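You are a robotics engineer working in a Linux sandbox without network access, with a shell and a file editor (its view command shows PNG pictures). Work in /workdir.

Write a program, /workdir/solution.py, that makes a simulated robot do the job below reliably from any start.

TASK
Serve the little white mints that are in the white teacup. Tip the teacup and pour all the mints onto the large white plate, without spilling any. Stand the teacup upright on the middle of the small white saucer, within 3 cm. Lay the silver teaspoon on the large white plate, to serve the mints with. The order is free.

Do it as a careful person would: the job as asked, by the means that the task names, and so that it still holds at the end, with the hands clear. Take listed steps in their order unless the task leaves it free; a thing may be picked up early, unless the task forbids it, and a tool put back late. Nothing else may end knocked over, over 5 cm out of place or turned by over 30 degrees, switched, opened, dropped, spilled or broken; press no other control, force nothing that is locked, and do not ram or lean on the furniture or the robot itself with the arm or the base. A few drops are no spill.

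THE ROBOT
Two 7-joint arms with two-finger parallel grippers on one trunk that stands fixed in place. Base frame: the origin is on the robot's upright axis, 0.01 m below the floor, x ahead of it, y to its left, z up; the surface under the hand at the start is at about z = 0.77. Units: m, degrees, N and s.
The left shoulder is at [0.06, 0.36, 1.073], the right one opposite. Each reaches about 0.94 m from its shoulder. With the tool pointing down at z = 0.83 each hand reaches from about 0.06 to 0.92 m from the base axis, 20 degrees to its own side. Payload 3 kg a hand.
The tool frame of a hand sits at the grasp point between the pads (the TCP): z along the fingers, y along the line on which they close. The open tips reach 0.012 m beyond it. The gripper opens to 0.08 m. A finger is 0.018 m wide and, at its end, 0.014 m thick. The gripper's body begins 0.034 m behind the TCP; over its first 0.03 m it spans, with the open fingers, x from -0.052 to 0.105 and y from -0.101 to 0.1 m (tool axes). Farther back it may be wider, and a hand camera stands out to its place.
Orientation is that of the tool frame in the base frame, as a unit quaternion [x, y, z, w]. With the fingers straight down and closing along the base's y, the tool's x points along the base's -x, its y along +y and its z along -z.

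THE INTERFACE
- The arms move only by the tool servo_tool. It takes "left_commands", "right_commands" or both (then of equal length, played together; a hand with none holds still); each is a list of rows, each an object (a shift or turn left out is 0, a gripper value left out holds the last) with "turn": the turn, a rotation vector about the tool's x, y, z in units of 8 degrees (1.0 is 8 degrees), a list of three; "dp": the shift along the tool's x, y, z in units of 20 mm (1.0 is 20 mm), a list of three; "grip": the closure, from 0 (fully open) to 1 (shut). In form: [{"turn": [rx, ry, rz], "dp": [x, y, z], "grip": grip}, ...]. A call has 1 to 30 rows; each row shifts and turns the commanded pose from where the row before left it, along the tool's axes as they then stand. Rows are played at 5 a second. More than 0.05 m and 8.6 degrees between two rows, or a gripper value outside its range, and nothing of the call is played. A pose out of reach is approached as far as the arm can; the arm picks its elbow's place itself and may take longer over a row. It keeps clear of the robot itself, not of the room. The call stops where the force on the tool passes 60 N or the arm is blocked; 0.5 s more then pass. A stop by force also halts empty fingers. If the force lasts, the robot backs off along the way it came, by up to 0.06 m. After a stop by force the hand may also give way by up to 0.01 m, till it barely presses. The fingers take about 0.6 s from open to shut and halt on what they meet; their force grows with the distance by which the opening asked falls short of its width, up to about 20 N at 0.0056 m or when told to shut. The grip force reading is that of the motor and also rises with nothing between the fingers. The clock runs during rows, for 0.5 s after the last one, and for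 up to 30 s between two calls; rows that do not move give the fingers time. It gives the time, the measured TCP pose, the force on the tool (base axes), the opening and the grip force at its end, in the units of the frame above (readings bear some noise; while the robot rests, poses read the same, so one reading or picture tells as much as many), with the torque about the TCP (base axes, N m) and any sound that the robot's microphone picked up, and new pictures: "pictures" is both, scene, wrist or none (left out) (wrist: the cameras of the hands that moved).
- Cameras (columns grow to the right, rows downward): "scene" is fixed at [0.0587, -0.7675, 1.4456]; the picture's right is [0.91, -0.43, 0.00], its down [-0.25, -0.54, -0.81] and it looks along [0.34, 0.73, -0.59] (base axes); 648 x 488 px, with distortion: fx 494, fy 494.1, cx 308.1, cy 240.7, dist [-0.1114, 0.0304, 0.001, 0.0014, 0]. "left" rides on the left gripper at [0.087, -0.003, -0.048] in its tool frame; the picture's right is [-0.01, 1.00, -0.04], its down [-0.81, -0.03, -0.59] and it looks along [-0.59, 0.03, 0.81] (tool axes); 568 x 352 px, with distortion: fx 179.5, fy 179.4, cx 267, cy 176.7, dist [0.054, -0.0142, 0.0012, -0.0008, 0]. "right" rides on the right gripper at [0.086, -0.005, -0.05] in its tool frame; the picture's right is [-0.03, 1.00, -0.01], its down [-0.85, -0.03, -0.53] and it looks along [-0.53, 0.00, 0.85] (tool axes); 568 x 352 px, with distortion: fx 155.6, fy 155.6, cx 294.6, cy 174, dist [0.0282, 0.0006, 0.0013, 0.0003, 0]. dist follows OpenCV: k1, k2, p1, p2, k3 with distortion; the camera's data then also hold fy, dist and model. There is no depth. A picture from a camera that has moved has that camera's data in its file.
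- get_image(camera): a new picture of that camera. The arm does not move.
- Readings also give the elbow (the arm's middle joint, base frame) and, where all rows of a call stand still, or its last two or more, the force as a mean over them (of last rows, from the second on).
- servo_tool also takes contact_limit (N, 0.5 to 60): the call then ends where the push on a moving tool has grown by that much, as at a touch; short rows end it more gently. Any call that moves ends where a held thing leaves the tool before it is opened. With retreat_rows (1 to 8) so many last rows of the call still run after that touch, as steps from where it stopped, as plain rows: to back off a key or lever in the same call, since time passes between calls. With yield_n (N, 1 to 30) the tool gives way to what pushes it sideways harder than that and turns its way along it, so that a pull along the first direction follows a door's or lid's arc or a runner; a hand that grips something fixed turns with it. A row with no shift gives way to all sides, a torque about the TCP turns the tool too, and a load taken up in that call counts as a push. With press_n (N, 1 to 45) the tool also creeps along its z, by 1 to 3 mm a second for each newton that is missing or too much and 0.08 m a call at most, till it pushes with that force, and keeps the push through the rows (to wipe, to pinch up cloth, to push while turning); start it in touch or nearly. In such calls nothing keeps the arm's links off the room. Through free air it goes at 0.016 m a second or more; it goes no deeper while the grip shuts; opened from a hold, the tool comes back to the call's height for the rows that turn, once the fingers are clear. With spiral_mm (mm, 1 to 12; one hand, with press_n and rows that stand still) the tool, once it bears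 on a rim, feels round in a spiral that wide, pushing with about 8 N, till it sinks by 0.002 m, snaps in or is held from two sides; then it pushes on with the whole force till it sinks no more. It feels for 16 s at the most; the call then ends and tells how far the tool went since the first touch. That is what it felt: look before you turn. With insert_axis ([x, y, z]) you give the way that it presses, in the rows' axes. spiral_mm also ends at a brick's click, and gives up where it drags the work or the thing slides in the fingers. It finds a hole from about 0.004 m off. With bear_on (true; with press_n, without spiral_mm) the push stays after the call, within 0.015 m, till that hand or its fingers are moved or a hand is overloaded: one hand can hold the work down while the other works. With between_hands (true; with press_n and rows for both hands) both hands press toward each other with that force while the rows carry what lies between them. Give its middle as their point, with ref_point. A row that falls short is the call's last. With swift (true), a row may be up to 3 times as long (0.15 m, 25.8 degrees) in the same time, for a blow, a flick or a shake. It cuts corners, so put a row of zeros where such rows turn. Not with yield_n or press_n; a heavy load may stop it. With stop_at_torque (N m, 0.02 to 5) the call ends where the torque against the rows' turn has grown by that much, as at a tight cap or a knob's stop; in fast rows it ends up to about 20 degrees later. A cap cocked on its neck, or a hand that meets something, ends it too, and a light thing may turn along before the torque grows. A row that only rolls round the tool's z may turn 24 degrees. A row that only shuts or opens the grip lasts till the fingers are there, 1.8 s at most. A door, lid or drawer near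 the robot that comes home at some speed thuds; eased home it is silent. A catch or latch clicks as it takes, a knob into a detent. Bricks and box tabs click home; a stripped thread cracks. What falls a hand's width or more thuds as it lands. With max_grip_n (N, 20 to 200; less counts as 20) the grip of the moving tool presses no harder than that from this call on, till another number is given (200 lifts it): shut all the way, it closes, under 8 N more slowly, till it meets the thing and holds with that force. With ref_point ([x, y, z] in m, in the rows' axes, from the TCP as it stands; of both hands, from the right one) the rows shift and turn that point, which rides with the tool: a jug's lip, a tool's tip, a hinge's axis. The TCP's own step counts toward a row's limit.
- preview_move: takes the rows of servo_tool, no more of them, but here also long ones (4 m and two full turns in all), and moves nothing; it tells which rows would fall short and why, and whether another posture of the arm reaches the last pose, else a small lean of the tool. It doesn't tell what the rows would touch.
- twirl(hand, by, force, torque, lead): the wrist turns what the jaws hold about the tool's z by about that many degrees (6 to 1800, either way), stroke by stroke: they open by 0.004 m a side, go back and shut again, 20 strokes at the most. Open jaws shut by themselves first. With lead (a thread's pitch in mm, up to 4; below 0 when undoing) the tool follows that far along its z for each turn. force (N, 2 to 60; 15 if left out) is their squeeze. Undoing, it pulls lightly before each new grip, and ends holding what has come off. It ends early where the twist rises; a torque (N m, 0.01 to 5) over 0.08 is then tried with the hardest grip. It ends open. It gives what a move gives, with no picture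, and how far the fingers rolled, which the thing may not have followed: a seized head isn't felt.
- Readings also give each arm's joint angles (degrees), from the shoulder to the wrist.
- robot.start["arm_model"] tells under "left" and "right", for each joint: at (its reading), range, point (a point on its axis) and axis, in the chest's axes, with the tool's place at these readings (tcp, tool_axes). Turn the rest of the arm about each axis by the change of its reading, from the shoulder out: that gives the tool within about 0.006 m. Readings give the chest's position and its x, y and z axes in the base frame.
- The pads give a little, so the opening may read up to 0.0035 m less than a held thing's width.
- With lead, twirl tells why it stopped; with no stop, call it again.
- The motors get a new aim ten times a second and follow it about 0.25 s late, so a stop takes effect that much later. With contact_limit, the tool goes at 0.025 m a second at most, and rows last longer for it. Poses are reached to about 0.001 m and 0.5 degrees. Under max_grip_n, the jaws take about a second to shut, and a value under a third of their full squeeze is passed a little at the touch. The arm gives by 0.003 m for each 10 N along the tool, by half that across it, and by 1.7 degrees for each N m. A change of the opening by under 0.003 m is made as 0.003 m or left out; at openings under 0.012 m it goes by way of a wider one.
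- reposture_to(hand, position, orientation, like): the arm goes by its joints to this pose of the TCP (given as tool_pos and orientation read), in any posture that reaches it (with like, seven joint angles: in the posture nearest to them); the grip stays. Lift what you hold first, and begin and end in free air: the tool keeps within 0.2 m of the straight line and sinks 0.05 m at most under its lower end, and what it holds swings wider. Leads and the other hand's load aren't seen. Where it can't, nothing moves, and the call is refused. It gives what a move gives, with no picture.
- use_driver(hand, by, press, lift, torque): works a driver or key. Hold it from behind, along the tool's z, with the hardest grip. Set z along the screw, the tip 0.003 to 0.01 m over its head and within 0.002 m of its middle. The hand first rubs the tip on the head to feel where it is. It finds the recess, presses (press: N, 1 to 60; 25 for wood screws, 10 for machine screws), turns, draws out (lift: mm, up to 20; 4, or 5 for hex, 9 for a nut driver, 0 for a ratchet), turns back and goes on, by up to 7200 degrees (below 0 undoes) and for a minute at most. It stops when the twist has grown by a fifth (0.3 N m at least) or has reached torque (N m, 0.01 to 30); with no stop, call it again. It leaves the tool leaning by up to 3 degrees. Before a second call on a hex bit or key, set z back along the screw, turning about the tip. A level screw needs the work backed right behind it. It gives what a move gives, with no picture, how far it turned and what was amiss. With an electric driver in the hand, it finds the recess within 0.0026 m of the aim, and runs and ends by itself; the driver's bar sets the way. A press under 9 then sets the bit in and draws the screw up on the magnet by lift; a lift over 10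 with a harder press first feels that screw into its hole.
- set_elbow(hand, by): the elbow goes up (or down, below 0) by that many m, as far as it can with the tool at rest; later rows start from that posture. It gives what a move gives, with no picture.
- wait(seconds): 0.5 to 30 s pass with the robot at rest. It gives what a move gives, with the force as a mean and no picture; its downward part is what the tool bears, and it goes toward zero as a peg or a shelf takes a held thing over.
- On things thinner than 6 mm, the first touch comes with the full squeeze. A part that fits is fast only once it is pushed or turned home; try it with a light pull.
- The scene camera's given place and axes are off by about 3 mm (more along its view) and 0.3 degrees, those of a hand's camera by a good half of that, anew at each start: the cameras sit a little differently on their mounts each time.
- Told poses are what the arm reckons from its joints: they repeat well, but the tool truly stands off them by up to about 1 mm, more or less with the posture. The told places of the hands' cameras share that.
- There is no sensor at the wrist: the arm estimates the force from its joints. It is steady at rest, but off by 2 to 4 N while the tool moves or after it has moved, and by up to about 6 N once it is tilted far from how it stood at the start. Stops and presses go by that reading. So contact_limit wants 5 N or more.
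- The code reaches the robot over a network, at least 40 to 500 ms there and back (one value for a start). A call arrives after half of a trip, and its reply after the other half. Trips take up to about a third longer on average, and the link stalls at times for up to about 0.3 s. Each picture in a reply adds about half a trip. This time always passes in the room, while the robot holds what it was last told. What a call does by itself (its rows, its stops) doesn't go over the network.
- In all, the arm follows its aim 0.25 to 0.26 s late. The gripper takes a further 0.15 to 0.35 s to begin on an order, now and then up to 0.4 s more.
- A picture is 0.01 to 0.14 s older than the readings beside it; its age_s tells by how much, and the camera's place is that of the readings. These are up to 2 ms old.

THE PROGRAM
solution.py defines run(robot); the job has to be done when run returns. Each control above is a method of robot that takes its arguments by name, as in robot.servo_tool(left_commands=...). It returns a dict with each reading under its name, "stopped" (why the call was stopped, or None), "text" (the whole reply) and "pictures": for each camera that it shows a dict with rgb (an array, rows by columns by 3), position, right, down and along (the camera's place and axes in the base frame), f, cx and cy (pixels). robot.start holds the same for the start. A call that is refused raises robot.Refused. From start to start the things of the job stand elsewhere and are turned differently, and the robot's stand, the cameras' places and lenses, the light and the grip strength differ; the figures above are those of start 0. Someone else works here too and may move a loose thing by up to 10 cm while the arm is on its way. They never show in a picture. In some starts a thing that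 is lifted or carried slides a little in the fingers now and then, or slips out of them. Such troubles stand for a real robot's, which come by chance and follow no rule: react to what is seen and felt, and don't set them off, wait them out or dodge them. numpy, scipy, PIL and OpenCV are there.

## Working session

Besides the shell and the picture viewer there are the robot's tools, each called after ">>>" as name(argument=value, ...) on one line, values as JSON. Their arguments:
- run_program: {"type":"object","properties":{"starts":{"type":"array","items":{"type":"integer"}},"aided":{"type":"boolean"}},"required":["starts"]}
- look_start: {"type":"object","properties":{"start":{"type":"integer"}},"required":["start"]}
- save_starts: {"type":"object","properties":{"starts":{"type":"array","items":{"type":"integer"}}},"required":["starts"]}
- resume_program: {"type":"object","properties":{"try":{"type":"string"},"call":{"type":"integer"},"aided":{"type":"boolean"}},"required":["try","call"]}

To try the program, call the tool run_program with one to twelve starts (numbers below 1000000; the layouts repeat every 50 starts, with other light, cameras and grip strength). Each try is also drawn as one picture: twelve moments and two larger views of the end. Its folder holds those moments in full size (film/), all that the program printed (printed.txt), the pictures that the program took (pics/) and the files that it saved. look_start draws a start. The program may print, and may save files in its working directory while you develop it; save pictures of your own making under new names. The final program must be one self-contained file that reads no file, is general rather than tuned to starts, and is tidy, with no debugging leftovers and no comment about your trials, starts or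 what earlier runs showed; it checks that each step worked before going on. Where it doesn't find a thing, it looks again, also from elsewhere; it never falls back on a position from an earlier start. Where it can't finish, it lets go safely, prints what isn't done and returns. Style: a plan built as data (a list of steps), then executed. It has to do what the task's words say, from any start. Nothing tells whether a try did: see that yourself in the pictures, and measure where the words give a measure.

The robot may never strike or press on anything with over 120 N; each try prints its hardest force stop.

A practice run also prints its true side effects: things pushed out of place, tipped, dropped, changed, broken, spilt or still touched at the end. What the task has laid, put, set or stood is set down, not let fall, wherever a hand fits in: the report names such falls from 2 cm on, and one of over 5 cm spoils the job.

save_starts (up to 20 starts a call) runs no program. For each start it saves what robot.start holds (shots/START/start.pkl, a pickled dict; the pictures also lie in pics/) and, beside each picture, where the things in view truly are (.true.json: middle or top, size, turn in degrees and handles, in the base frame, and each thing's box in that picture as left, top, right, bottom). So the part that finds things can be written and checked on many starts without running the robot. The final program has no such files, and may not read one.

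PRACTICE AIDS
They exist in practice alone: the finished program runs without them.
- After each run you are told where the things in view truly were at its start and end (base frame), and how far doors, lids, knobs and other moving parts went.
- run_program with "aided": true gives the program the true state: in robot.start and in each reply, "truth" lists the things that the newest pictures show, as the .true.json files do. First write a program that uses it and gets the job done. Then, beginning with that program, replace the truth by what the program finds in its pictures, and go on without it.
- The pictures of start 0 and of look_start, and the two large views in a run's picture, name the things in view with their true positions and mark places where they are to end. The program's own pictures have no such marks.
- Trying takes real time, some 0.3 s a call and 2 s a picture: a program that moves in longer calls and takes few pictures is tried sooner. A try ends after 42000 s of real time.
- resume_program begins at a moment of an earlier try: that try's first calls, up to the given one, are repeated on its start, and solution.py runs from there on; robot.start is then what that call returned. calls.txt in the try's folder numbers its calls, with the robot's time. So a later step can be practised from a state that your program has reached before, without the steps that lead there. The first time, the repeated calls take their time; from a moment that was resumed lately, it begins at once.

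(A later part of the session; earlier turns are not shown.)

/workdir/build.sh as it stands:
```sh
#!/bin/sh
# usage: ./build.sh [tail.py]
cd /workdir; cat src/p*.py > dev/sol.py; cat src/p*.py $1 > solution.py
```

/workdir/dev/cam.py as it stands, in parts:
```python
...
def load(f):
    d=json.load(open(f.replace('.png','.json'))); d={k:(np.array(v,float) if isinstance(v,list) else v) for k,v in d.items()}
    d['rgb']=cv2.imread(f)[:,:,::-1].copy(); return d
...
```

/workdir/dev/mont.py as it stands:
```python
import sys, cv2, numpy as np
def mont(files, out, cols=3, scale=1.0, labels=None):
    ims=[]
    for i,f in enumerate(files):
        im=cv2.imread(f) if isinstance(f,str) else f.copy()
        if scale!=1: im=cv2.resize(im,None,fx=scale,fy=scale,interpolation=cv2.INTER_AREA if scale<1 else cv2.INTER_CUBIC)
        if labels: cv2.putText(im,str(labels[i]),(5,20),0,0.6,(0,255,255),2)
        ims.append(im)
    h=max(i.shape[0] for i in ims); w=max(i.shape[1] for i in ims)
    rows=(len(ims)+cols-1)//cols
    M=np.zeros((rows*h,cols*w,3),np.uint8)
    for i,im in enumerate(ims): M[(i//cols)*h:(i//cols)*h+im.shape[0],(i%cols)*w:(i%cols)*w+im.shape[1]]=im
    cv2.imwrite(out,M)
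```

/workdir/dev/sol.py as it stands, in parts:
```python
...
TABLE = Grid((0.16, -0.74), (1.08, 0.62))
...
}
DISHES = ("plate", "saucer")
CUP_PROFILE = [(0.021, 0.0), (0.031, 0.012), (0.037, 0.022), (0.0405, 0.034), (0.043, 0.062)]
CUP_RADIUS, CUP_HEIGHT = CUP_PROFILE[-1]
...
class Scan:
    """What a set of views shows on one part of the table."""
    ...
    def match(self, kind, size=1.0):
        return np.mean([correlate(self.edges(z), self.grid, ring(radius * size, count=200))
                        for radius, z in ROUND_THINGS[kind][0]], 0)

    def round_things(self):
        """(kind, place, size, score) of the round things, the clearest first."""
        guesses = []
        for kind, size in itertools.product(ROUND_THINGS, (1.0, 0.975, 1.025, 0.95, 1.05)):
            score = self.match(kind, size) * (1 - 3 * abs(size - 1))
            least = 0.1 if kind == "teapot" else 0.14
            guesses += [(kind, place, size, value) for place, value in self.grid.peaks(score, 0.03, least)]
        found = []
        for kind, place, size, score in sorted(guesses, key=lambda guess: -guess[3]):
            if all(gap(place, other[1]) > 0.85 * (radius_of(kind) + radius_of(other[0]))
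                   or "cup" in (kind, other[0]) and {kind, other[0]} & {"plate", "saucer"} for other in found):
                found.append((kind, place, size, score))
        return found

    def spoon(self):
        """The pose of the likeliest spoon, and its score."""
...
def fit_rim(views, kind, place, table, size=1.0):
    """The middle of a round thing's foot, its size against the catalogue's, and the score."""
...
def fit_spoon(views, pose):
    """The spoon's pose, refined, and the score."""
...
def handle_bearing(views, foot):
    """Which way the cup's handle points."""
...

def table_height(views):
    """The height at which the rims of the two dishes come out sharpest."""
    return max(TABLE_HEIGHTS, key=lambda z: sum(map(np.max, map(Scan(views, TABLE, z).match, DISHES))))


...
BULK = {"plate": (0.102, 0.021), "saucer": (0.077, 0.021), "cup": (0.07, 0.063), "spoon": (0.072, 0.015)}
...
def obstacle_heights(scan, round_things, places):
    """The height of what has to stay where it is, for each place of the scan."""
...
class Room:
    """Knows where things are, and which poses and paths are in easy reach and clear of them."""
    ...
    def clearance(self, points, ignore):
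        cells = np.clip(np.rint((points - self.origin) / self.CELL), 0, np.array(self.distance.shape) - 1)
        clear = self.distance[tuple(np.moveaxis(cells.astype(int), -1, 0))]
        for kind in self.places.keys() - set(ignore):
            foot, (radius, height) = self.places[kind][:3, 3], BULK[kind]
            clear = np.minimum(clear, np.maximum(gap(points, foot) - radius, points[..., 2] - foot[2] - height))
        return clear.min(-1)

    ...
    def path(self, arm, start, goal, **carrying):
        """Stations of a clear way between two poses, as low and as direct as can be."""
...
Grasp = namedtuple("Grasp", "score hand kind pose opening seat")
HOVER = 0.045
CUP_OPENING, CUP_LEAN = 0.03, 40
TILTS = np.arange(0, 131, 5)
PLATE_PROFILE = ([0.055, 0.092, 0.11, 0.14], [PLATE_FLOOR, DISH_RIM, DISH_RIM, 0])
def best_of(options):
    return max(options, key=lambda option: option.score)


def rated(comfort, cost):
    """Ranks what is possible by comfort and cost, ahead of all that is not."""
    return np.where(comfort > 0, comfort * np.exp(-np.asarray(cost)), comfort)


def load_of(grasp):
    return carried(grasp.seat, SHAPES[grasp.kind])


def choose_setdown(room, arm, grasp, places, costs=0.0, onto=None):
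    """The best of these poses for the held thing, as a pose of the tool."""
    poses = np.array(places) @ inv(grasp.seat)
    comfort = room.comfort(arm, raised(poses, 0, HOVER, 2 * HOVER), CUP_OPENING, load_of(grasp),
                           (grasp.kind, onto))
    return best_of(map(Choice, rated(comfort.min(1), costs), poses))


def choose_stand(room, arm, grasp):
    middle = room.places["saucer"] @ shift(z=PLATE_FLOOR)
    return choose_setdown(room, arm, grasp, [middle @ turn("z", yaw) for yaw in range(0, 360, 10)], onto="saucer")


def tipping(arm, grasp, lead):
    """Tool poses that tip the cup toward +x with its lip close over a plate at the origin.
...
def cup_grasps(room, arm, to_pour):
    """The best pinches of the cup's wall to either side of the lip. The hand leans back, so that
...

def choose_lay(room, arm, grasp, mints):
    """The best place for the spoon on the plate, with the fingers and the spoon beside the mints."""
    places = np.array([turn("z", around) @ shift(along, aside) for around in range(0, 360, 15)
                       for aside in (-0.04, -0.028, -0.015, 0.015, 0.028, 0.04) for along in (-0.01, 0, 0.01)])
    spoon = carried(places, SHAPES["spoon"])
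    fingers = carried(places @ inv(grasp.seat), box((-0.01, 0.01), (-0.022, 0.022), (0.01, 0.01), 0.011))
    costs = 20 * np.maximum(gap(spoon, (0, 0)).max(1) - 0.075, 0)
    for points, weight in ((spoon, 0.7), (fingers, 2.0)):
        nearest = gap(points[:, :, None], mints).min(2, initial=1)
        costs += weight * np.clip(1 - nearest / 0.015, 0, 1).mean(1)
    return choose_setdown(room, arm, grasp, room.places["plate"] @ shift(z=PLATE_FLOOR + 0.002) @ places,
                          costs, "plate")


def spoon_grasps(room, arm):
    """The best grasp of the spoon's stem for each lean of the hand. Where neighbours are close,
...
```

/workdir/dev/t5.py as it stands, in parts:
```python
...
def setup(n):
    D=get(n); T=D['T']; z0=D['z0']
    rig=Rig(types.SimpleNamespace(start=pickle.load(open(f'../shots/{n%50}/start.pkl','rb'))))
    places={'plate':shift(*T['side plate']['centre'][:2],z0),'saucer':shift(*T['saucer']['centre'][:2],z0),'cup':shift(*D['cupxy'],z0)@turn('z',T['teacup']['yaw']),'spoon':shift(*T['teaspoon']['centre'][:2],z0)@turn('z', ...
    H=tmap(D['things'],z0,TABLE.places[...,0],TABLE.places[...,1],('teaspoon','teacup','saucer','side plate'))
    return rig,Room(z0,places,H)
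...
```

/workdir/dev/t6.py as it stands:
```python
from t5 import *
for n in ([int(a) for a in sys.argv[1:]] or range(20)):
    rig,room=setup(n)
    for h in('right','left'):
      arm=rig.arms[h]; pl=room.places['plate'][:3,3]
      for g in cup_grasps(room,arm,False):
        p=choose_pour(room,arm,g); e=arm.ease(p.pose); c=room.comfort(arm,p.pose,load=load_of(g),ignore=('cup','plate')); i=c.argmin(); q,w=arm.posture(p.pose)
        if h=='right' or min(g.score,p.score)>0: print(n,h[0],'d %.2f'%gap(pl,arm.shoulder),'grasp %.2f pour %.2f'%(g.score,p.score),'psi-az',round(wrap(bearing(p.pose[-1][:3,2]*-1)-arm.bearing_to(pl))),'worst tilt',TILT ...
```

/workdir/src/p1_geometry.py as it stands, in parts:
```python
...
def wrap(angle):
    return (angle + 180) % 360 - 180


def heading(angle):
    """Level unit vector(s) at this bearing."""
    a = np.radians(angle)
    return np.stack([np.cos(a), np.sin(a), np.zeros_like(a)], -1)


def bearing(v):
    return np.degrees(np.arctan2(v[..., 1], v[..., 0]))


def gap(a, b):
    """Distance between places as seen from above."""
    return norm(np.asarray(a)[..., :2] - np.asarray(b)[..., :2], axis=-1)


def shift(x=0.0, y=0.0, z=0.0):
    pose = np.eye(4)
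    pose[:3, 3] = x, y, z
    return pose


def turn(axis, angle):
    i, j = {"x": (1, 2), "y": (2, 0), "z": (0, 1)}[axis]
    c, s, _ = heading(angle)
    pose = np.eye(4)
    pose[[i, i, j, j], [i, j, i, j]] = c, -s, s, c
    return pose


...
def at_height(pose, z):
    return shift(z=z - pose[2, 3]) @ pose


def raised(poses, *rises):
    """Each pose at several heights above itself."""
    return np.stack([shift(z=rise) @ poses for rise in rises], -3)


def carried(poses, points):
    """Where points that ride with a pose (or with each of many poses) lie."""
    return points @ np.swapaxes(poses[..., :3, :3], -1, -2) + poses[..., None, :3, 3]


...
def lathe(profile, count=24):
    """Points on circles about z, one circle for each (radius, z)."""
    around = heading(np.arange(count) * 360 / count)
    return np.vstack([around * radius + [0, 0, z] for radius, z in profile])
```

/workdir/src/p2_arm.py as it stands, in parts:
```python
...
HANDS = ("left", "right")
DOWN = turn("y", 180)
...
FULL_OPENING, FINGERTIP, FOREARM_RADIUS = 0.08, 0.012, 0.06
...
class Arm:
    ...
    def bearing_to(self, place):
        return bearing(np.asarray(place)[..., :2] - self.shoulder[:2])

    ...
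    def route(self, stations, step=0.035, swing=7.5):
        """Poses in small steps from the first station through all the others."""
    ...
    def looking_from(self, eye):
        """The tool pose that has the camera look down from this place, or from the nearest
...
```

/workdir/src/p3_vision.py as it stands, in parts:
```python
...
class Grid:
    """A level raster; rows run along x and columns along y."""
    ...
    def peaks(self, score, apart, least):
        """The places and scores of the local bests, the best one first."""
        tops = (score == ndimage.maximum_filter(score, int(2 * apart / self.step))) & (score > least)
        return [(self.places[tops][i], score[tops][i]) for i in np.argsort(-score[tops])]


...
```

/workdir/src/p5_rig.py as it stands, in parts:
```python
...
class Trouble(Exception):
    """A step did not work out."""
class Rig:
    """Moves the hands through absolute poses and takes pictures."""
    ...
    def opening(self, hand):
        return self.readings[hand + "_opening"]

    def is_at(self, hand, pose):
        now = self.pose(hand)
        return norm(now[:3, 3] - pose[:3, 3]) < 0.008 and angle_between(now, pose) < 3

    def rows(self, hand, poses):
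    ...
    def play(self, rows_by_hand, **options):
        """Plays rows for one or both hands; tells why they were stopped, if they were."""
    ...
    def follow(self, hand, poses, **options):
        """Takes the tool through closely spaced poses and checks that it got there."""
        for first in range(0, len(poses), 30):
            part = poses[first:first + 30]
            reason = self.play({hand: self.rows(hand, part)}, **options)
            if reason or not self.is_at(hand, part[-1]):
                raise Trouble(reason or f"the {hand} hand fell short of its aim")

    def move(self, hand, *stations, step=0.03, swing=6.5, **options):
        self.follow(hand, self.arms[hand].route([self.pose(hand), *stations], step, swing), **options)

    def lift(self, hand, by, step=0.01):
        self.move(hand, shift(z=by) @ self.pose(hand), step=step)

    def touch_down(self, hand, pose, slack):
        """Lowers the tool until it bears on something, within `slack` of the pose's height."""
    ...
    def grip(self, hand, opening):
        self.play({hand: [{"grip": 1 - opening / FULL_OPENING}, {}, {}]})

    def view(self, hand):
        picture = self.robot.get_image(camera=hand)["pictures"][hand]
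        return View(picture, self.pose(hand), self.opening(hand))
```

```bash
cd /workdir && cat > dev/ed.py <<'E'
def sub(f,a,b,cnt=1):
    f='/workdir/src/'+[x for x in sorted(__import__('os').listdir('/workdir/src')) if x.startswith(f)][0]
    s=open(f).read(); assert a in s,(f,a); open(f,'w').write(s.replace(a,b,cnt))
def between(f,a,b,new):
    f='/workdir/src/'+[x for x in sorted(__import__('os').listdir('/workdir/src')) if x.startswith(f)][0]
    s=open(f).read(); i=s.index(a); j=s.index(b,i) if b else len(s); open(f,'w').write(s[:i]+new+s[j:])
E
cd dev && python - <<'E'
from ed import *
between('p7','def tipping','def cup_grasps','''def tipping(arm, grasp, outward, lead):
    """Tool poses that tip the cup toward +x with its lip close over a plate at the origin. The heap
    forms a little `outward` of the middle, which leaves room for the spoon. The upright cup stands
    off by `lead` the same way, and comes in before the mints begin to slide."""
    cup = grasp.seat @ turn("z", bearing(-grasp.seat[0]))
    poses = []
    for tilt in TILTS:
        lip = outward * (0.02 + np.interp(tilt, (40, 85), (lead, 0))) - [0.016, 0, 0]
        pose = shift(*lip) @ turn("y", tilt) @ shift(-CUP_RADIUS, 0, -CUP_HEIGHT) @ inv(cup)
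        rises = []
        for points, margin in ((load_of(grasp), np.interp(tilt, (40, 80), (0.024, 0.012))), (arm.body, 0.008)):
            points = carried(pose, points)
            rises.append((np.interp(gap(points, (0, 0)), *PLATE_PROFILE) + margin - points[:, 2]).max())
        poses.append(shift(z=max(rises)) @ pose)
    return np.array(poses)


def choose_pour(room, arm, grasp):
    """The best way to tip the cup over the plate, as a pose of the tool for each of TILTS."""
    choices = []
    for lead, outward in itertools.product((0, 0.05, 0.1), heading(np.arange(0, 360, 45))):
        poses = tipping(arm, grasp, outward, lead)
        cost = 2 * lead + 12 * (poses[-1, 2, 3] - 0.075)
        poses = np.array([room.places["plate"] @ turn("z", yaw) @ poses for yaw in range(0, 360, 10)])
        comfort = room.comfort(arm, poses[:, ::2], load=load_of(grasp), ignore=("cup", "plate"))
        choices += map(Choice, rated(comfort.min(1), cost + 1 - comfort.mean(1)), poses)
    return best_of(choices)


''')
E
cd .. && ./build.sh && cd dev && timeout 560 python t6.py | awk '{printf "%s %s d%s g%s p%s psi%s t%s; ", $1,$2,$4,$6,$8,$10,$13; if(NR%4==0)print ""}'
```

```text
0 r d0.29 g-0.42 p-0.83 psi83 t65; 0 r d0.29 g0.94 p0.54 psi69 t70; 1 r d0.29 g0.95 p-0.71 psi82 t45; 1 r d0.29 g1.00 p0.60 psi69 t70; 
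1 l d0.75 g0.42 p0.08 psi-106 t0; 1 l d0.75 g0.52 p0.94 psi-99 t0; 2 r d0.32 g0.52 p-0.29 psi82 t65; 2 r d0.32 g0.62 p0.72 psi89 t100; 
2 l d0.86 g0.37 p0.36 psi-118 t0; 3 r d0.34 g0.45 p-0.01 psi90 t75; 3 r d0.34 g1.00 p0.83 psi67 t0; 4 r d0.33 g0.95 p-0.16 psi80 t50; 
4 r d0.33 g1.00 p0.83 psi67 t0; 4 l d0.70 g0.79 p0.75 psi-101 t0; 4 l d0.70 g0.71 p0.94 psi-114 t0; 5 r d0.42 g0.92 p0.53 psi96 t45; 
5 r d0.42 g-0.10 p0.94 psi63 t0; 5 l d0.70 g0.97 p0.83 psi-98 t0; 5 l d0.70 g0.20 p0.94 psi-111 t0; 6 r d0.46 g0.00 p0.64 psi104 t50; 
6 r d0.46 g0.12 p0.94 psi121 t0; 6 l d0.69 g0.00 p0.83 psi-102 t0; 7 r d0.40 g0.89 p0.31 psi102 t45; 7 r d0.40 g1.00 p0.94 psi79 t0; 
7 l d0.73 g0.27 p0.67 psi-106 t130; 7 l d0.73 g0.90 p0.94 psi-109 t0; 8 r d0.34 g0.89 p-0.14 psi86 t70; 8 r d0.34 g0.22 p0.83 psi63 t0; 
8 l d0.79 g0.95 p0.92 psi-102 t0; 9 r d0.33 g0.89 p-0.15 psi83 t65; 9 r d0.33 g0.88 p0.75 psi100 t100; 9 l d0.87 g0.98 p0.08 psi-118 t0; 
10 r d0.27 g-0.44 p-0.97 psi81 t45; 10 r d0.27 g0.90 p0.37 psi68 t65; 10 l d0.83 g0.90 p0.75 psi-115 t0; 11 r d0.43 g1.00 p0.48 psi98 t45; 
11 r d0.43 g0.46 p0.92 psi125 t0; 12 r d0.32 g0.98 p-0.35 psi80 t50; 12 r d0.32 g0.96 p0.75 psi67 t0; 12 l d0.76 g1.00 p0.94 psi-101 t0; 
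13 r d0.37 g0.21 p0.20 psi83 t40; 13 r d0.37 g0.29 p0.92 psi100 t55; 13 l d0.79 g0.95 p0.92 psi-105 t0; 14 r d0.41 g0.90 p0.36 psi94 t40; 
14 r d0.41 g-0.88 p0.94 psi70 t0; 14 l d0.87 g1.00 p0.03 psi-114 t130; 15 r d0.35 g0.98 p0.03 psi85 t65; 15 r d0.35 g0.27 p0.83 psi82 t0; 
15 l d0.84 g0.89 p0.71 psi-121 t0; 16 r d0.27 g0.92 p-0.95 psi85 t65; 16 r d0.27 g0.41 p0.40 psi72 t70; 16 l d0.67 g1.00 p0.83 psi-106 t0; 
16 l d0.67 g0.57 p0.94 psi-119 t0; 17 r d0.34 g1.00 p-0.06 psi86 t70; 17 r d0.34 g0.89 p0.83 psi103 t0; 17 l d0.85 g0.90 p0.67 psi-120 t0; 
18 r d0.37 g0.84 p0.22 psi85 t70; 18 r d0.37 g0.97 p0.92 psi82 t0; 18 l d0.68 g0.21 p0.83 psi-94 t0; 18 l d0.68 g0.31 p0.94 psi-117 t0; 
19 r d0.45 g0.97 p0.62 psi98 t45; 19 r d0.45 g1.00 p0.94 psi75 t0; 19 l d0.56 g0.90 p0.94 psi-95 t45; 
```

```bash
cd /workdir/dev && cat > t8.py <<'E'
from t5 import *
for n in range(20):
    rig,room=setup(n); cup=shift(*room.places['cup'][:3,3]); R={}
    lips=np.arange(0,360,10)
    for lean in(40,30):
      best=np.zeros(36); why=[]
      for h in HANDS:
        arm=rig.arms[h]
        for side in(1,-1):
            pinch=shift(-0.002, side * (CUP_RADIUS - 0.0022), CUP_HEIGHT - 0.009)@ turn("x", -5 * side) @ turn("y", -lean) @ DOWN
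            poses=np.array([cup@turn('z',l)@pinch for l in lips]); c=room.comfort(arm,raised(poses,0,HOVER,2*HOVER),CUP_OPENING,ignore=('cup',)).min(1)
            g=Grasp(1,h,'cup',poses[0],.03,inv(pinch)@turn('z',180)); f=max(0,choose_pour(room,arm,g).score)*max(0,choose_stand(room,arm,g).score)
            for i,hd in enumerate(lips):
                ok=(abs(wrap(lips-hd))>=70)&(abs(wrap(lips-hd+90*side))>=45); best[i]=max(best[i],c[ok].max()*f)
      R[lean]=best
    print(n,cup[:2,3],'40: min %.2f med %.2f | with 30: min %.2f'%(R[40].min(),np.median(R[40]),np.maximum(R[40],R[30]).min()),flush=True)
E
timeout 560 python t8.py
```

```text
0 [0.48 0.09] 40: min 0.46 med 0.62 | with 30: min 0.46
1 [0.61 0.02] 40: min 0.60 med 0.94 | with 30: min 0.60
2 [0.65 0.  ] 40: min 0.00 med 0.36 | with 30: min 0.03
3 [ 0.69 -0.28] 40: min 0.15 med 0.83 | with 30: min 0.15
4 [0.35 0.03] 40: min 0.59 med 0.83 | with 30: min 0.59
5 [0.4  0.01] 40: min 0.81 med 0.94 | with 30: min 0.81
6 [ 0.6  -0.02] 40: min 0.00 med 0.12 | with 30: min 0.28
7 [0.49 0.04] 40: min 0.67 med 0.94 | with 30: min 0.67
8 [0.6  0.02] 40: min 0.83 med 0.92 | with 30: min 0.83
9 [ 0.6  -0.11] 40: min 0.23 med 0.75 | with 30: min 0.23
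10 [ 0.37 -0.17] 40: min 0.00 med 0.75 | with 30: min 0.43
11 [ 0.66 -0.16] 40: min 0.48 med 0.92 | with 30: min 0.48
12 [ 0.61 -0.1 ] 40: min 0.75 med 0.94 | with 30: min 0.75
13 [ 0.68 -0.08] 40: min 0.78 med 0.92 | with 30: min 0.78
14 [0.71 0.  ] 40: min 0.03 med 0.94 | with 30: min 0.36
15 [ 0.62 -0.08] 40: min 0.23 med 0.71 | with 30: min 0.42
16 [0.39 0.01] 40: min 0.83 med 0.94 | with 30: min 0.83
17 [ 0.65 -0.1 ] 40: min 0.67 med 0.83 | with 30: min 0.67
18 [0.66 0.06] 40: min 0.22 med 0.84 | with 30: min 0.23
19 [ 0.61 -0.24] 40: min 0.94 med 0.94 | with 30: min 0.94
```

```bash
cd /workdir/dev && python - <<'E'
from ed import *
between('p7','def cup_grasps','def choose_lay','''def cup_grasps(room, arm, lean):
    """The best pinch of the cup's wall to either side of the lip. To pour, the hand leans back,
    so that it is still above the plate when the cup is tipped past level."""
    cup = room.places["cup"]
    for side in (1, -1):
        pinch = (shift(-0.002, side * (CUP_RADIUS - 0.0022), CUP_HEIGHT - 0.009)
                 @ turn("x", -5 * side) @ turn("y", -lean) @ DOWN)
        lips = np.array([lip for lip in range(-180, 180, 5) if abs(wrap(lip + 90 * side)) >= 45])
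        poses = np.array([cup @ turn("z", lip) @ pinch for lip in lips])
        comfort = room.comfort(arm, raised(poses, 0, HOVER, 2 * HOVER), CUP_OPENING, ignore=("cup",))
        handle_below = np.interp(abs(lips), (20, 55, 90), (1, 0.1, 0))
        score, pose = best_of(map(Choice, rated(comfort.min(1), handle_below), poses))
        yield Grasp(score, arm.name, "cup", pose, CUP_OPENING, inv(pose) @ cup)


''')
sub('p7','def tipping','''def choose_aside(room, arm, grasp):
    """A free spot for the held thing between the things of the job, in reach of both hands."""
    corners = np.array([place[:3, 3] for place in room.places.values()])
    shares = np.array([s for s in itertools.product(range(7), repeat=len(corners)) if sum(s) == 6]) / 6
    spots = np.c_[shares @ corners[:, :2], np.full(len(shares), room.table)]
    free = room.clearance(spots[:, None] + [0, 0, 0.01], (grasp.kind,))
    farthest = np.maximum(gap(spots, arm.shoulder), gap(spots, arm.shoulder * [1, -1, 1]))
    costs = 15 * np.maximum(0.15 - free, 0) + 8 * np.maximum(farthest - 0.65, 0)
    options = [(shift(*spots[i]) @ turn("z", yaw), costs[i]) for i in np.argsort(costs)[:40] for yaw in range(0, 360, 20)]
    return choose_setdown(room, arm, grasp, *zip(*options))


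def tipping''')
sub('p4','def table_height','''def find(kind, scan):
    """The pose of one of the job's things, or None if the scan doesn't show it."""
    if kind == "spoon":
        pose, score = scan.spoon()
        return fit_spoon(scan.views, pose)[0] if score > 0.19 else None
    for place, _ in scan.grid.peaks(np.max([scan.match(kind, size) for size in SIZES], 0), 0.03, 0.22):
        foot = fit_rim(scan.views, kind, place, scan.table)[0]
        return shift(*foot) @ turn("z", handle_bearing(scan.views, foot) if kind == "cup" else 0)
    return None


def table_height''')
sub('p4','(1.0, 0.975, 1.025, 0.95, 1.05)','SIZES')
sub('p4','DISHES = (','SIZES = (0.95, 0.975, 1.0, 1.025, 1.05)\nDISHES = (')
E
cat > ../src/p8_job.py <<'E'
# ---------------------------------------------------------------- the job

SURVEY = {
    "left": [(0.42, 0.36), (0.42, 0.18), (0.40, 0.0), (0.54, 0.05), (0.60, 0.18), (0.62, 0.36),
             (0.84, 0.32), (0.86, 0.17), (0.80, 0.02)],
    "right": [(0.42, -0.13), (0.40, -0.31), (0.38, -0.49), (0.58, -0.47), (0.62, -0.30), (0.58, -0.13),
              (0.82, -0.12), (0.84, -0.28), (0.80, -0.44)],
}
SURVEY_HEIGHTS = (1.12, 1.08, 1.17)
PARKED = {"left": shift(0.36, 0.62, 1.12) @ turn("z", 40) @ DOWN,
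          "right": shift(0.36, -0.62, 1.12) @ turn("z", -40) @ DOWN}


class Job:
    """The actions and checks of the plan, and what the robot knows between them."""

    def __init__(self, robot):
        self.rig = Rig(robot)
        self.arms = self.rig.arms
        self.survey_heights = itertools.cycle(SURVEY_HEIGHTS)
        self.room = None
        self.held = None
        self.poured = False
        self.mints = lathe([(0.01, 0), (0.025, 0)])

    # -------- moving about

    def go(self, hand, goal):
        """Takes a hand to a pose on a clear way, after the other one has made room."""
        for other in set(HANDS) - {hand}:
            self.park(other)
        self.travel(hand, goal)

    def travel(self, hand, goal):
        start = self.rig.pose(hand)
        if self.held and self.held.hand == hand:
            way = self.room.path(self.arms[hand], start, goal, load=load_of(self.held), ignore=(self.held.kind,))
            self.rig.move(hand, *way, step=0.018, swing=5)
        else:
            self.rig.move(hand, *self.room.path(self.arms[hand], start, goal, opening=self.rig.opening(hand)))

    def park(self, hand):
        if not self.rig.is_at(hand, PARKED[hand]):
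            self.travel(hand, PARKED[hand])

    def clear_hands(self):
        for hand in sorted(HANDS, key=lambda hand: -self.rig.pose(hand)[2, 3]):
            self.park(hand)

    # -------- looking

    def survey(self):
        """Looks over the whole table with both hands' cameras."""
        views, height = [], next(self.survey_heights)
        for eyes in zip(*SURVEY.values()):
            aims = {hand: self.arms[hand].looking_from((*eye, height)) for hand, eye in zip(SURVEY, eyes)}
            self.rig.play({hand: self.rig.rows(hand, self.arms[hand].route([self.rig.pose(hand), aim, aim]))
                           for hand, aim in aims.items()})
            views += map(self.rig.view, HANDS)
        scan = Scan(views, TABLE, table_height(views))
        places = {kind: find(kind, scan) for kind in BULK}
        for kind, place in places.items():
            if place is None:
                raise Trouble(f"the {kind} is not to be seen")
        table = np.median([places[kind][2, 3] for kind in (*DISHES, "cup")])
        places = {kind: at_height(place, table) for kind, place in places.items()}
        self.room = Room(table, places, obstacle_heights(scan, scan.round_things(), places))

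    def close_views(self, hand, place, bearings, radius, height=0.27):
        arm, views = self.arms[hand], []
        self.rig.grip(hand, FULL_OPENING)
        for around in bearings:
            eye = np.r_[place[:2], self.room.table + height] + radius * heading(arm.bearing_to(place) + around)
            self.go(hand, arm.looking_from(eye))
            views.append(self.rig.view(hand))
        return views

    def locate(self, kind):
        """Looks closely at where a thing was; if it is not near there, looks over the table again."""
        place = self.room.places[kind][:3, 3]
        hand = min(HANDS, key=lambda hand: gap(place, self.arms[hand].shoulder))
        views = self.close_views(hand, place, (135, -135, -45, 45), 0.07)
        pose = find(kind, Scan(views, Grid.around(place, 0.2), place[2], doubt=0.5))
        if pose is None:
            self.clear_hands()
            self.survey()
        else:
            self.room.places[kind] = at_height(pose, place[2])

    def confirm(self, kind, hand):
        self.rig.view(hand)

    # -------- taking and setting down

    def take(self, grasp):
        if grasp.score <= 0:
            raise Trouble(f"no hand can get at the {grasp.kind}")
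        hand = grasp.hand
        self.rig.grip(hand, grasp.opening)
        self.go(hand, shift(z=HOVER) @ grasp.pose)
        self.confirm(grasp.kind, hand)
        if grasp.kind == "spoon":
            self.rig.move(hand, shift(z=0.015) @ grasp.pose, step=0.005, contact_limit=8)
            self.rig.touch_down(hand, grasp.pose, 0.011)
            self.rig.lift(hand, 0.002)
        else:
            self.rig.move(hand, grasp.pose, step=0.005, contact_limit=8)
        self.confirm(grasp.kind, hand)
        self.rig.grip(hand, 0)
        self.held = grasp
        self.rig.lift(hand, HOVER)
        self.check_hold()

    def check_hold(self):
        if self.rig.opening(self.held.hand) < 0.0007:
            raise Trouble(f"the {self.held.kind} is not in the hand")

    def set_down(self, choice, onto=None):
        if choice.score <= 0:
            raise Trouble(f"there is no room to set the {self.held.kind} down")
        hand = self.held.hand
        self.go(hand, shift(z=HOVER) @ choice.pose)
        self.confirm(onto, hand)
        self.rig.move(hand, shift(z=0.02) @ choice.pose, step=0.005, contact_limit=8)
        self.rig.touch_down(hand, choice.pose, 0.014)
        self.confirm(onto, hand)
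        self.room.places[self.held.kind] = choice.pose @ self.held.seat
        self.held = None
        self.rig.grip(hand, 0.024)
        self.rig.lift(hand, HOVER)

    def choose(self, how, *more):
        return how(self.room, self.arms[self.held.hand], self.held, *more)

    def weighed(self, grasps, how, *more):
        """The grasps, each scored together with what has to follow from it."""
        for grasp in grasps:
            then = how(self.room, self.arms[grasp.hand], grasp, *more).score if grasp.score > 0 else 1
            yield grasp._replace(score=grasp.score * max(then, 0))

    # -------- the cup

    def take_cup_to_pour(self):
        self.locate("cup")
        grasps = [grasp for arm in self.arms.values() for grasp in cup_grasps(self.room, arm, CUP_LEAN)]
        self.take(best_of(self.weighed(self.weighed(grasps, choose_stand), choose_pour)))

    def pour(self):
        hand, poses = self.held.hand, self.choose(choose_pour).pose
        self.go(hand, poses[0])
        self.confirm("plate", hand)
        self.rig.follow(hand, poses[TILTS <= 45])
        self.confirm("plate", hand)
        self.rig.follow(hand, poses[(TILTS > 45) & (TILTS <= 85)])
        self.confirm("plate", hand)
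        self.rig.move(hand, *poses[TILTS > 85], swing=0.7)
        self.rig.play({hand: [{}] * 10})
        self.confirm("plate", hand)
        self.rig.follow(hand, [shift(z=0.01) @ poses[-1], *shift(z=0.02) @ poses[::-1], poses[0]])

    def stand_cup(self):
        self.set_down(self.choose(choose_stand), "saucer")

    # -------- the spoon

    def take_spoon(self):
        for _ in range(2):
            self.locate("spoon")
            grasps = [grasp for arm in self.arms.values() for grasp in spoon_grasps(self.room, arm)]
            direct = best_of(self.weighed(grasps, choose_lay, self.mints))
            if direct.score > 0.25 * best_of(grasps).score:
                return self.take(direct)
            self.take(best_of(grasps))
            self.set_down(self.choose(choose_aside))

    def lay_spoon(self):
        self.set_down(self.choose(choose_lay, self.mints), "plate")


E
cat > tail_a.py <<'E'
import pickle, time, traceback
np.set_printoptions(suppress=True,linewidth=200,precision=3)
class Spy:
    """Logs calls, truth changes and pictures."""
    def __init__(s,robot):
        s.r=robot; s.start=robot.start; s.Refused=robot.Refused; s.T={}; s.shots=[]; s.last=robot.start; s.tag=''; s.note(robot.start)
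    def note(s,rep):
        for t in rep.get('truth') or []:
            if 'centre' in t and 'foot_top_z' in t:
                n=t['name']; o=s.T.get(n)
                if o and n not in('mug','lid') and (gap(o['centre'],t['centre'])>.003 or abs(o.get('tilt',0)-t.get('tilt',0))>2):
                    held=s.job.held and s.job.held.kind in n
                    if not held: print('   MOVED',n,o['centre'],'->',t['centre'],t['yaw'],t.get('tilt'))
                    else:
                        P=s.job.rig.pose(s.job.held.hand)@s.job.held.seat
                        print('   held',n,'off',((inv(P)@[*t['centre'],1])[:3]*1000-([13,0,31] if 'cup' in n else [0,0,7])).round(),'tilt',t.get('tilt'),'planned',round(np.degrees(np.arccos(min(1,P[2,2])))))
                s.T[n]=t
    def servo_tool(s,**k):
        r=s.last=s.r.servo_tool(**k); hs=[h for h in HANDS if h+'_commands' in k]
        if len(hs)==1:
            h=hs[0]; print(' %6.1f'%r['clock'],h[0],len(k[h+'_commands']),np.array(r[h+'_tool_pos']),'F',r[h+'_wrist_force'],'op',r[h+'_opening'],'q',np.round(r[h+'_joint angles']).astype(int),('STOP '+r['stopped'][:110]) if r['stopped'] else '',r.get('sound') or '')
        return r
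    def get_image(s,camera):
        r=s.r.get_image(camera=camera); s.note(r); p=dict(r['pictures'][camera]); j=s.job
        import inspect
        tag='/'.join(f.function for f in inspect.stack()[2:6][::-1] if f.function[0]!='<')
        p.update(hand=camera,tool=j.rig.pose(camera),opening=j.rig.opening(camera),truth=dict(s.T),tag=tag,held=j.held and tuple(j.held),places=j.room and dict(j.room.places),table=j.room and j.room.table); s.shots.append(p)
        return r
    def __getattr__(s,n): return getattr(s.r,n)
def run(robot):
    spy=Spy(robot); job=spy.job=Job(spy)
    try:
        for f in (job.survey,job.take_cup_to_pour,job.pour,job.stand_cup,'saucer','plate',job.take_spoon,job.lay_spoon,'plate',job.clear_hands):
            print('==',getattr(f,'__name__',f))
            if isinstance(f,str):
                p=job.room.places[f][:3,3]; job.close_views(min(HANDS,key=lambda h:gap(p,job.arms[h].shoulder)),p,(135,-135,-45,45),.05,.22)
            else: f()
    except Exception: traceback.print_exc(); print(traceback.format_exc())
    pickle.dump(spy.shots,open('shots.pkl','wb'))
E
cd .. && ./build.sh dev/tail_a.py && python -c "import solution"
```

```text
(no output)
```

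>>> run_program(starts=[100,107], aided=true)

```text
start 100: the program ran to its end; ended at 111 s after 51 calls; force stops 0; side effects: teacup tipped; teacup is still touched; picture: runs/009_start100/film.png
truly, at the start (base frame, m): teacup middle [0.466, 0.086, 0.801], turned -167.0 degrees; side plate middle [0.346, -0.34, 0.78], turned 55.0 degrees; saucer top [0.396, 0.289, 0.776], turned 59.0 degrees; teaspoon middle [0.715, 0.135, 0.777], turned 102.0 degrees; tumbler middle [0.587, 0.172, 0.816], turned 42.0 degrees; mug middle [0.704, 0.288, 0.817], turned -148.0 degrees; tea timer middle [0.72, -0.017, 0.828], turned 85.0 degrees; sugar bowl lid middle [0.854, 0.143, 0.846], turned 77.0 degrees; mug middle [0.575, 0.39, 0.817], turned -156.0 degrees; teapot lid middle [0.919, 0.283, 0.899], turned 100.0 degrees; sugar bowl middle [0.854, 0.143, 0.802], turned 77.0 degrees; milk jug middle [0.775, 0.404, 0.82], turned -141.0 degrees; saucer middle [0.396, 0.289, 0.78], turned 59.0 degrees; poetry book middle [0.612, -0.419, 0.802], turned 78.0 degrees; teapot middle [0.92, 0.28, 0.829], turned 100.0 degrees; travel book middle [0.612, -0.419, 0.782], turned 91.0 degrees
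truly, at the end (base frame, m): teacup middle [0.431, -0.315, 0.827], turned 123.0 degrees; side plate middle [0.307, -0.37, 0.78], turned 38.0 degrees; saucer top [0.396, 0.289, 0.776], turned 59.0 degrees; teaspoon middle [0.715, 0.135, 0.777], turned 102.0 degrees; poetry book middle [0.612, -0.419, 0.802], turned 78.0 degrees; travel book middle [0.612, -0.419, 0.782], turned 91.0 degrees; tea timer middle [0.72, -0.017, 0.828], turned 85.0 degrees; napkin middle [0.601, -0.751, 0.771], its own corners [[0.706, -0.849, 0.77], [0.706, -0.843, 0.771], [0.698, -0.845, 0.772], [0.695, -0.848, 0.774]], 26% lying open
truly, parts that move: kettle lid turns from 0 (shut) to 82 (open) degrees: -0 at the start, -0 to -0 on the way, -0 at the end
 -0.1, 0.3] op 0.08 q [-44 -21  10 133   2  72 -26]  
   63.8 r 7 [ 0.361 -0.62   1.12 ] F [1.1, 0.8, -1.0] op 0.08 q [-50 -29   8 140   4  69  -4]  
   70.6 l 30 [0.503 0.139 0.956] F [-0.7, 0.1, 0.2] op 0.08 q [ 16  18  13 111  -7  83   1]  
   71.8 l 2 [0.503 0.138 0.956] F [-0.9, -0.1, 1.6] op 0.08 q [ 16  18  13 110  -7  84   1]  
   74.8 l 8 [0.444 0.047 0.958] F [-3.4, 1.3, 0.2] op 0.08 q [ 23  18  19 110  -8  84   2]  
   77.9 l 8 [ 0.528 -0.006  0.956] F [-3.6, 0.2, 1.3] op 0.08 q [ 26  36  17  83 -12  94   2]  
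   80.9 l 8 [0.586 0.083 0.957] F [-4.2, -0.1, -0.4] op 0.08 q [ 19  35  13  83 -10  94   1]  
   85.0 l 3 [0.586 0.083 0.957] F [-4.2, -0.2, -0.5] op 0.0299 q [ 19  35  13  83 -10  94   1]  
   90.3 l 22 [0.444 0.113 0.868] F [-1.2, 1.0, 1.9] op 0.0299 q [  -1   12   23  141   54   46 -146]  
   93.6 l 10 [0.445 0.113 0.822] F [-1.9, 1.9, 1.1] op 0.0299 q [   0   20   23  139   56   40 -150]  
   96.0 l 3 [0.445 0.113 0.823] F [-0.4, 0.0, 4.0] op 0.0054 q [  -1   19   23  140   57   40 -151]  
   97.8 l 5 [0.445 0.112 0.867] F [-1.4, 0.9, -3.4] op 0.0051 q [  -1   12   23  141   54   46 -146]  
== pour
  104.6 l 28 [ 0.405 -0.292  0.868] F [-3.9, 0.8, -3.4] op 0.0026 q [  35   55   27   74   20   61 -116]  
   held teacup off [  0.  -3. -26.] tilt 11 planned 0
   MOVED side plate [0.346, -0.34, 0.78] -> [0.309, -0.369, 0.78] 38.0 0
  108.2 l 10 [ 0.399 -0.296  0.864] F [-2.5, 2.2, -2.2] op 0.0022 q [ 61  44   3  86  -9  43 -92]  
   held teacup off [  4.  -1. -26.] tilt 48 planned 45
  111.1 l 8 [ 0.379 -0.302  0.846] F [0.4, 2.2, -3.4] op 0.0022 q [ 86  50 -19  84 -37  50 -63]  
Traceback (most recent call last):
  File "solution.py", line 1037, in run
    else: f()
          ~^^
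  File "solution.py", line 975, in pour
    self.rig.follow(hand, poses[(TILTS > 45) & (TILTS <= 85)])
    ~~~~~~~~~~~~~~~^^^^^^^^^^^^^^^^^^^^^^^^^^^^^^^^^^^^^^^^^^^
  File "solution.py", line 571, in follow
    raise Trouble(reason or f"the {hand} hand fell short of its aim")
<run_path>.Trouble: the left hand fell short of its aim
Traceback (most recent call last):
  File "solution.py", line 1037, in run
    else: f()
          ~^^
  File "solution.py", line 975, in pour
    self.rig.follow(hand, poses[(TILTS > 45) & (TILTS <= 85)])
    ~~~~~~~~~~~~~~~^^^^^^^^^^^^^^^^^^^^^^^^^^^^^^^^^^^^^^^^^^^
  File "solution.py", line 571, in follow
    raise Trouble(reason or f"the {hand} hand fell short of its aim")
<run_path>.Trouble: the left hand fell short of its aim

start 107: the program ran to its end; ended at 290 s after 127 calls; force stops 0; side effects: none; picture: runs/009_start107/film.png
truly, at the start (base frame, m): teacup middle [0.481, 0.029, 0.786], turned -124.0 degrees; side plate middle [0.451, -0.257, 0.765], turned 143.0 degrees; saucer top [0.403, 0.223, 0.761], turned -167.0 degrees; teaspoon middle [0.641, 0.172, 0.762], turned -144.0 degrees; saucer middle [0.403, 0.223, 0.765], turned -167.0 degrees; tumbler middle [0.65, 0.294, 0.801], turned 125.0 degrees; tea timer middle [0.734, 0.15, 0.816], turned 91.0 degrees; mug middle [0.606, 0.401, 0.802], turned -180.0 degrees; poetry book middle [0.785, -0.367, 0.785], turned 77.0 degrees; travel book middle [0.785, -0.367, 0.766], turned 90.0 degrees
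truly, at the end (base frame, m): teacup middle [0.384, 0.219, 0.792], turned -116.0 degrees; side plate middle [0.451, -0.257, 0.765], turned 143.0 degrees; saucer top [0.403, 0.223, 0.761], turned -167.0 degrees; teaspoon middle [0.466, -0.227, 0.77], turned -29.0 degrees; mug middle [0.569, 0.556, 0.802], turned 114.0 degrees; water jug middle [0.607, 0.811, 0.86], turned 116.0 degrees
-2.0] op 0.0802 q [ -34   16   49  127  -29   33 -156]  
  222.2 r 3 [ 0.361 -0.621  1.119] F [0.0, 0.9, -0.5] op 0.0334 q [-55 -29  12 140   6  69  -6]  
  228.9 l 30 [0.425 0.518 1.12 ] F [-2.6, 0.4, -0.7] op 0.0802 q [-65 -33  36 137  18  75 -55]  
  231.8 l 11 [0.361 0.62  1.12 ] F [-0.2, -2.3, 0.1] op 0.0802 q [-82 -35  35 139  20  72 -19]  
  238.5 r 30 [0.606 0.06  0.898] F [-0.5, 0.8, 0.0] op 0.0334 q [ -2  42  46 102 -48  43  42]  
  240.7 r 7 [0.641 0.171 0.813] F [-0.5, 0.3, 0.9] op 0.0334 q [ 16  65  39  72 -51  46  31]  
  243.0 r 6 [0.642 0.171 0.784] F [-0.6, 1.1, 0.1] op 0.0334 q [ 17  69  39  70 -53  44  32]  
  246.5 r 18 [0.641 0.171 0.769] F [-1.5, 0.9, 0.4] op 0.0334 q [ 17  70  38  69 -54  43  32] STOP stopped in row 14 (right hand): the force on the tool changed by as much as was asked; the commanded pose now  
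  247.4 r 1 [0.642 0.171 0.771] F [-1.1, 0.9, 0.6] op 0.0334 q [ 17  70  38  69 -54  43  32]  
  249.6 r 3 [0.642 0.171 0.771] F [-1.2, 0.9, 0.6] op 0.0049 q [ 17  70  38  69 -54  43  32]  
  251.4 r 5 [0.642 0.171 0.816] F [-0.2, 0.5, -1.0] op 0.0049 q [ 16  65  39  72 -51  45  32]  
== lay_spoon
  257.8 r 28 [ 0.47  -0.225  0.824] F [-0.1, 0.3, -0.2] op 0.0053 q [-65  54  73 139 -58  54 -97]  
   held teaspoon off [-3. -0. -1.] tilt 1 planned 0
  260.1 r 6 [ 0.47  -0.225  0.798] F [-0.9, 0.7, 0.6] op 0.0053 q [-62  56  68 138 -61  51 -96]  
  263.9 r 23 [ 0.47  -0.225  0.78 ] F [-0.1, -0.6, -1.0] op 0.0053 q [-60  57  65 137 -62  50 -96] STOP stopped in row 15 (right hand): the force on the tool changed by as much as was asked; the commanded pose now  
  266.0 r 3 [ 0.47  -0.225  0.78 ] F [-0.2, -0.3, -0.8] op 0.0243 q [-60  57  65 137 -62  50 -96]  
  267.7 r 5 [ 0.47  -0.225  0.824] F [-0.9, 0.9, -0.7] op 0.0243 q [-65  53  73 139 -57  54 -98]  
== plate
  269.8 r 3 [ 0.47  -0.225  0.824] F [-0.9, 0.8, -0.7] op 0.0802 q [-65  53  73 139 -57  54 -98]  
  275.8 r 26 [ 0.45  -0.211  0.887] F [0.5, -0.8, -0.2] op 0.0802 q [-41  27  63 129 -23  73  16]  
   MOVED teaspoon [0.47, -0.225, 0.771] -> [0.466, -0.227, 0.77] -29.0 9
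  278.5 r 8 [ 0.471 -0.288  0.887] F [-0.7, 0.0, -1.0] op 0.0802 q [-49  26  60 129 -21  73  15]  
  281.3 r 8 [ 0.539 -0.27   0.886] F [0.4, 0.0, -2.1] op 0.0802 q [-38  36  53 113 -25  80  16]  
  284.0 r 8 [ 0.519 -0.194  0.887] F [0.4, 0.1, 0.0] op 0.0802 q [-30  37  56 113 -28  81  19]  
== clear_hands
  289.7 r 23 [ 0.36  -0.621  1.12 ] F [-1.5, 0.5, -0.1] op 0.0802 q [-77 -34  31 139  18  72 -16]
```

```bash
cd /workdir/dev && cat > show.py <<'E'
import pickle,sys,glob
from mont import *
def shots(run): return pickle.load(open(sorted(glob.glob(f'/workdir/runs/*{run}'))[-1]+'/shots.pkl','rb'))
if __name__=='__main__':
    S=[s for r in sys.argv[1].split(',') for s in shots(r) if any(k in s['tag'] for k in sys.argv[2].split(','))]
    if len(sys.argv)>4: S=eval('S['+sys.argv[4]+']')
    mont([s['rgb'][...,::-1] for s in S],'/workdir/tmp/a.jpg',3 if len(S)<10 else 4,float(sys.argv[3]) if len(sys.argv)>3 else 1,[s['tag'][-30:] for s in S])
E
python show.py start100 confirm 1
```

```text
(no output)
```

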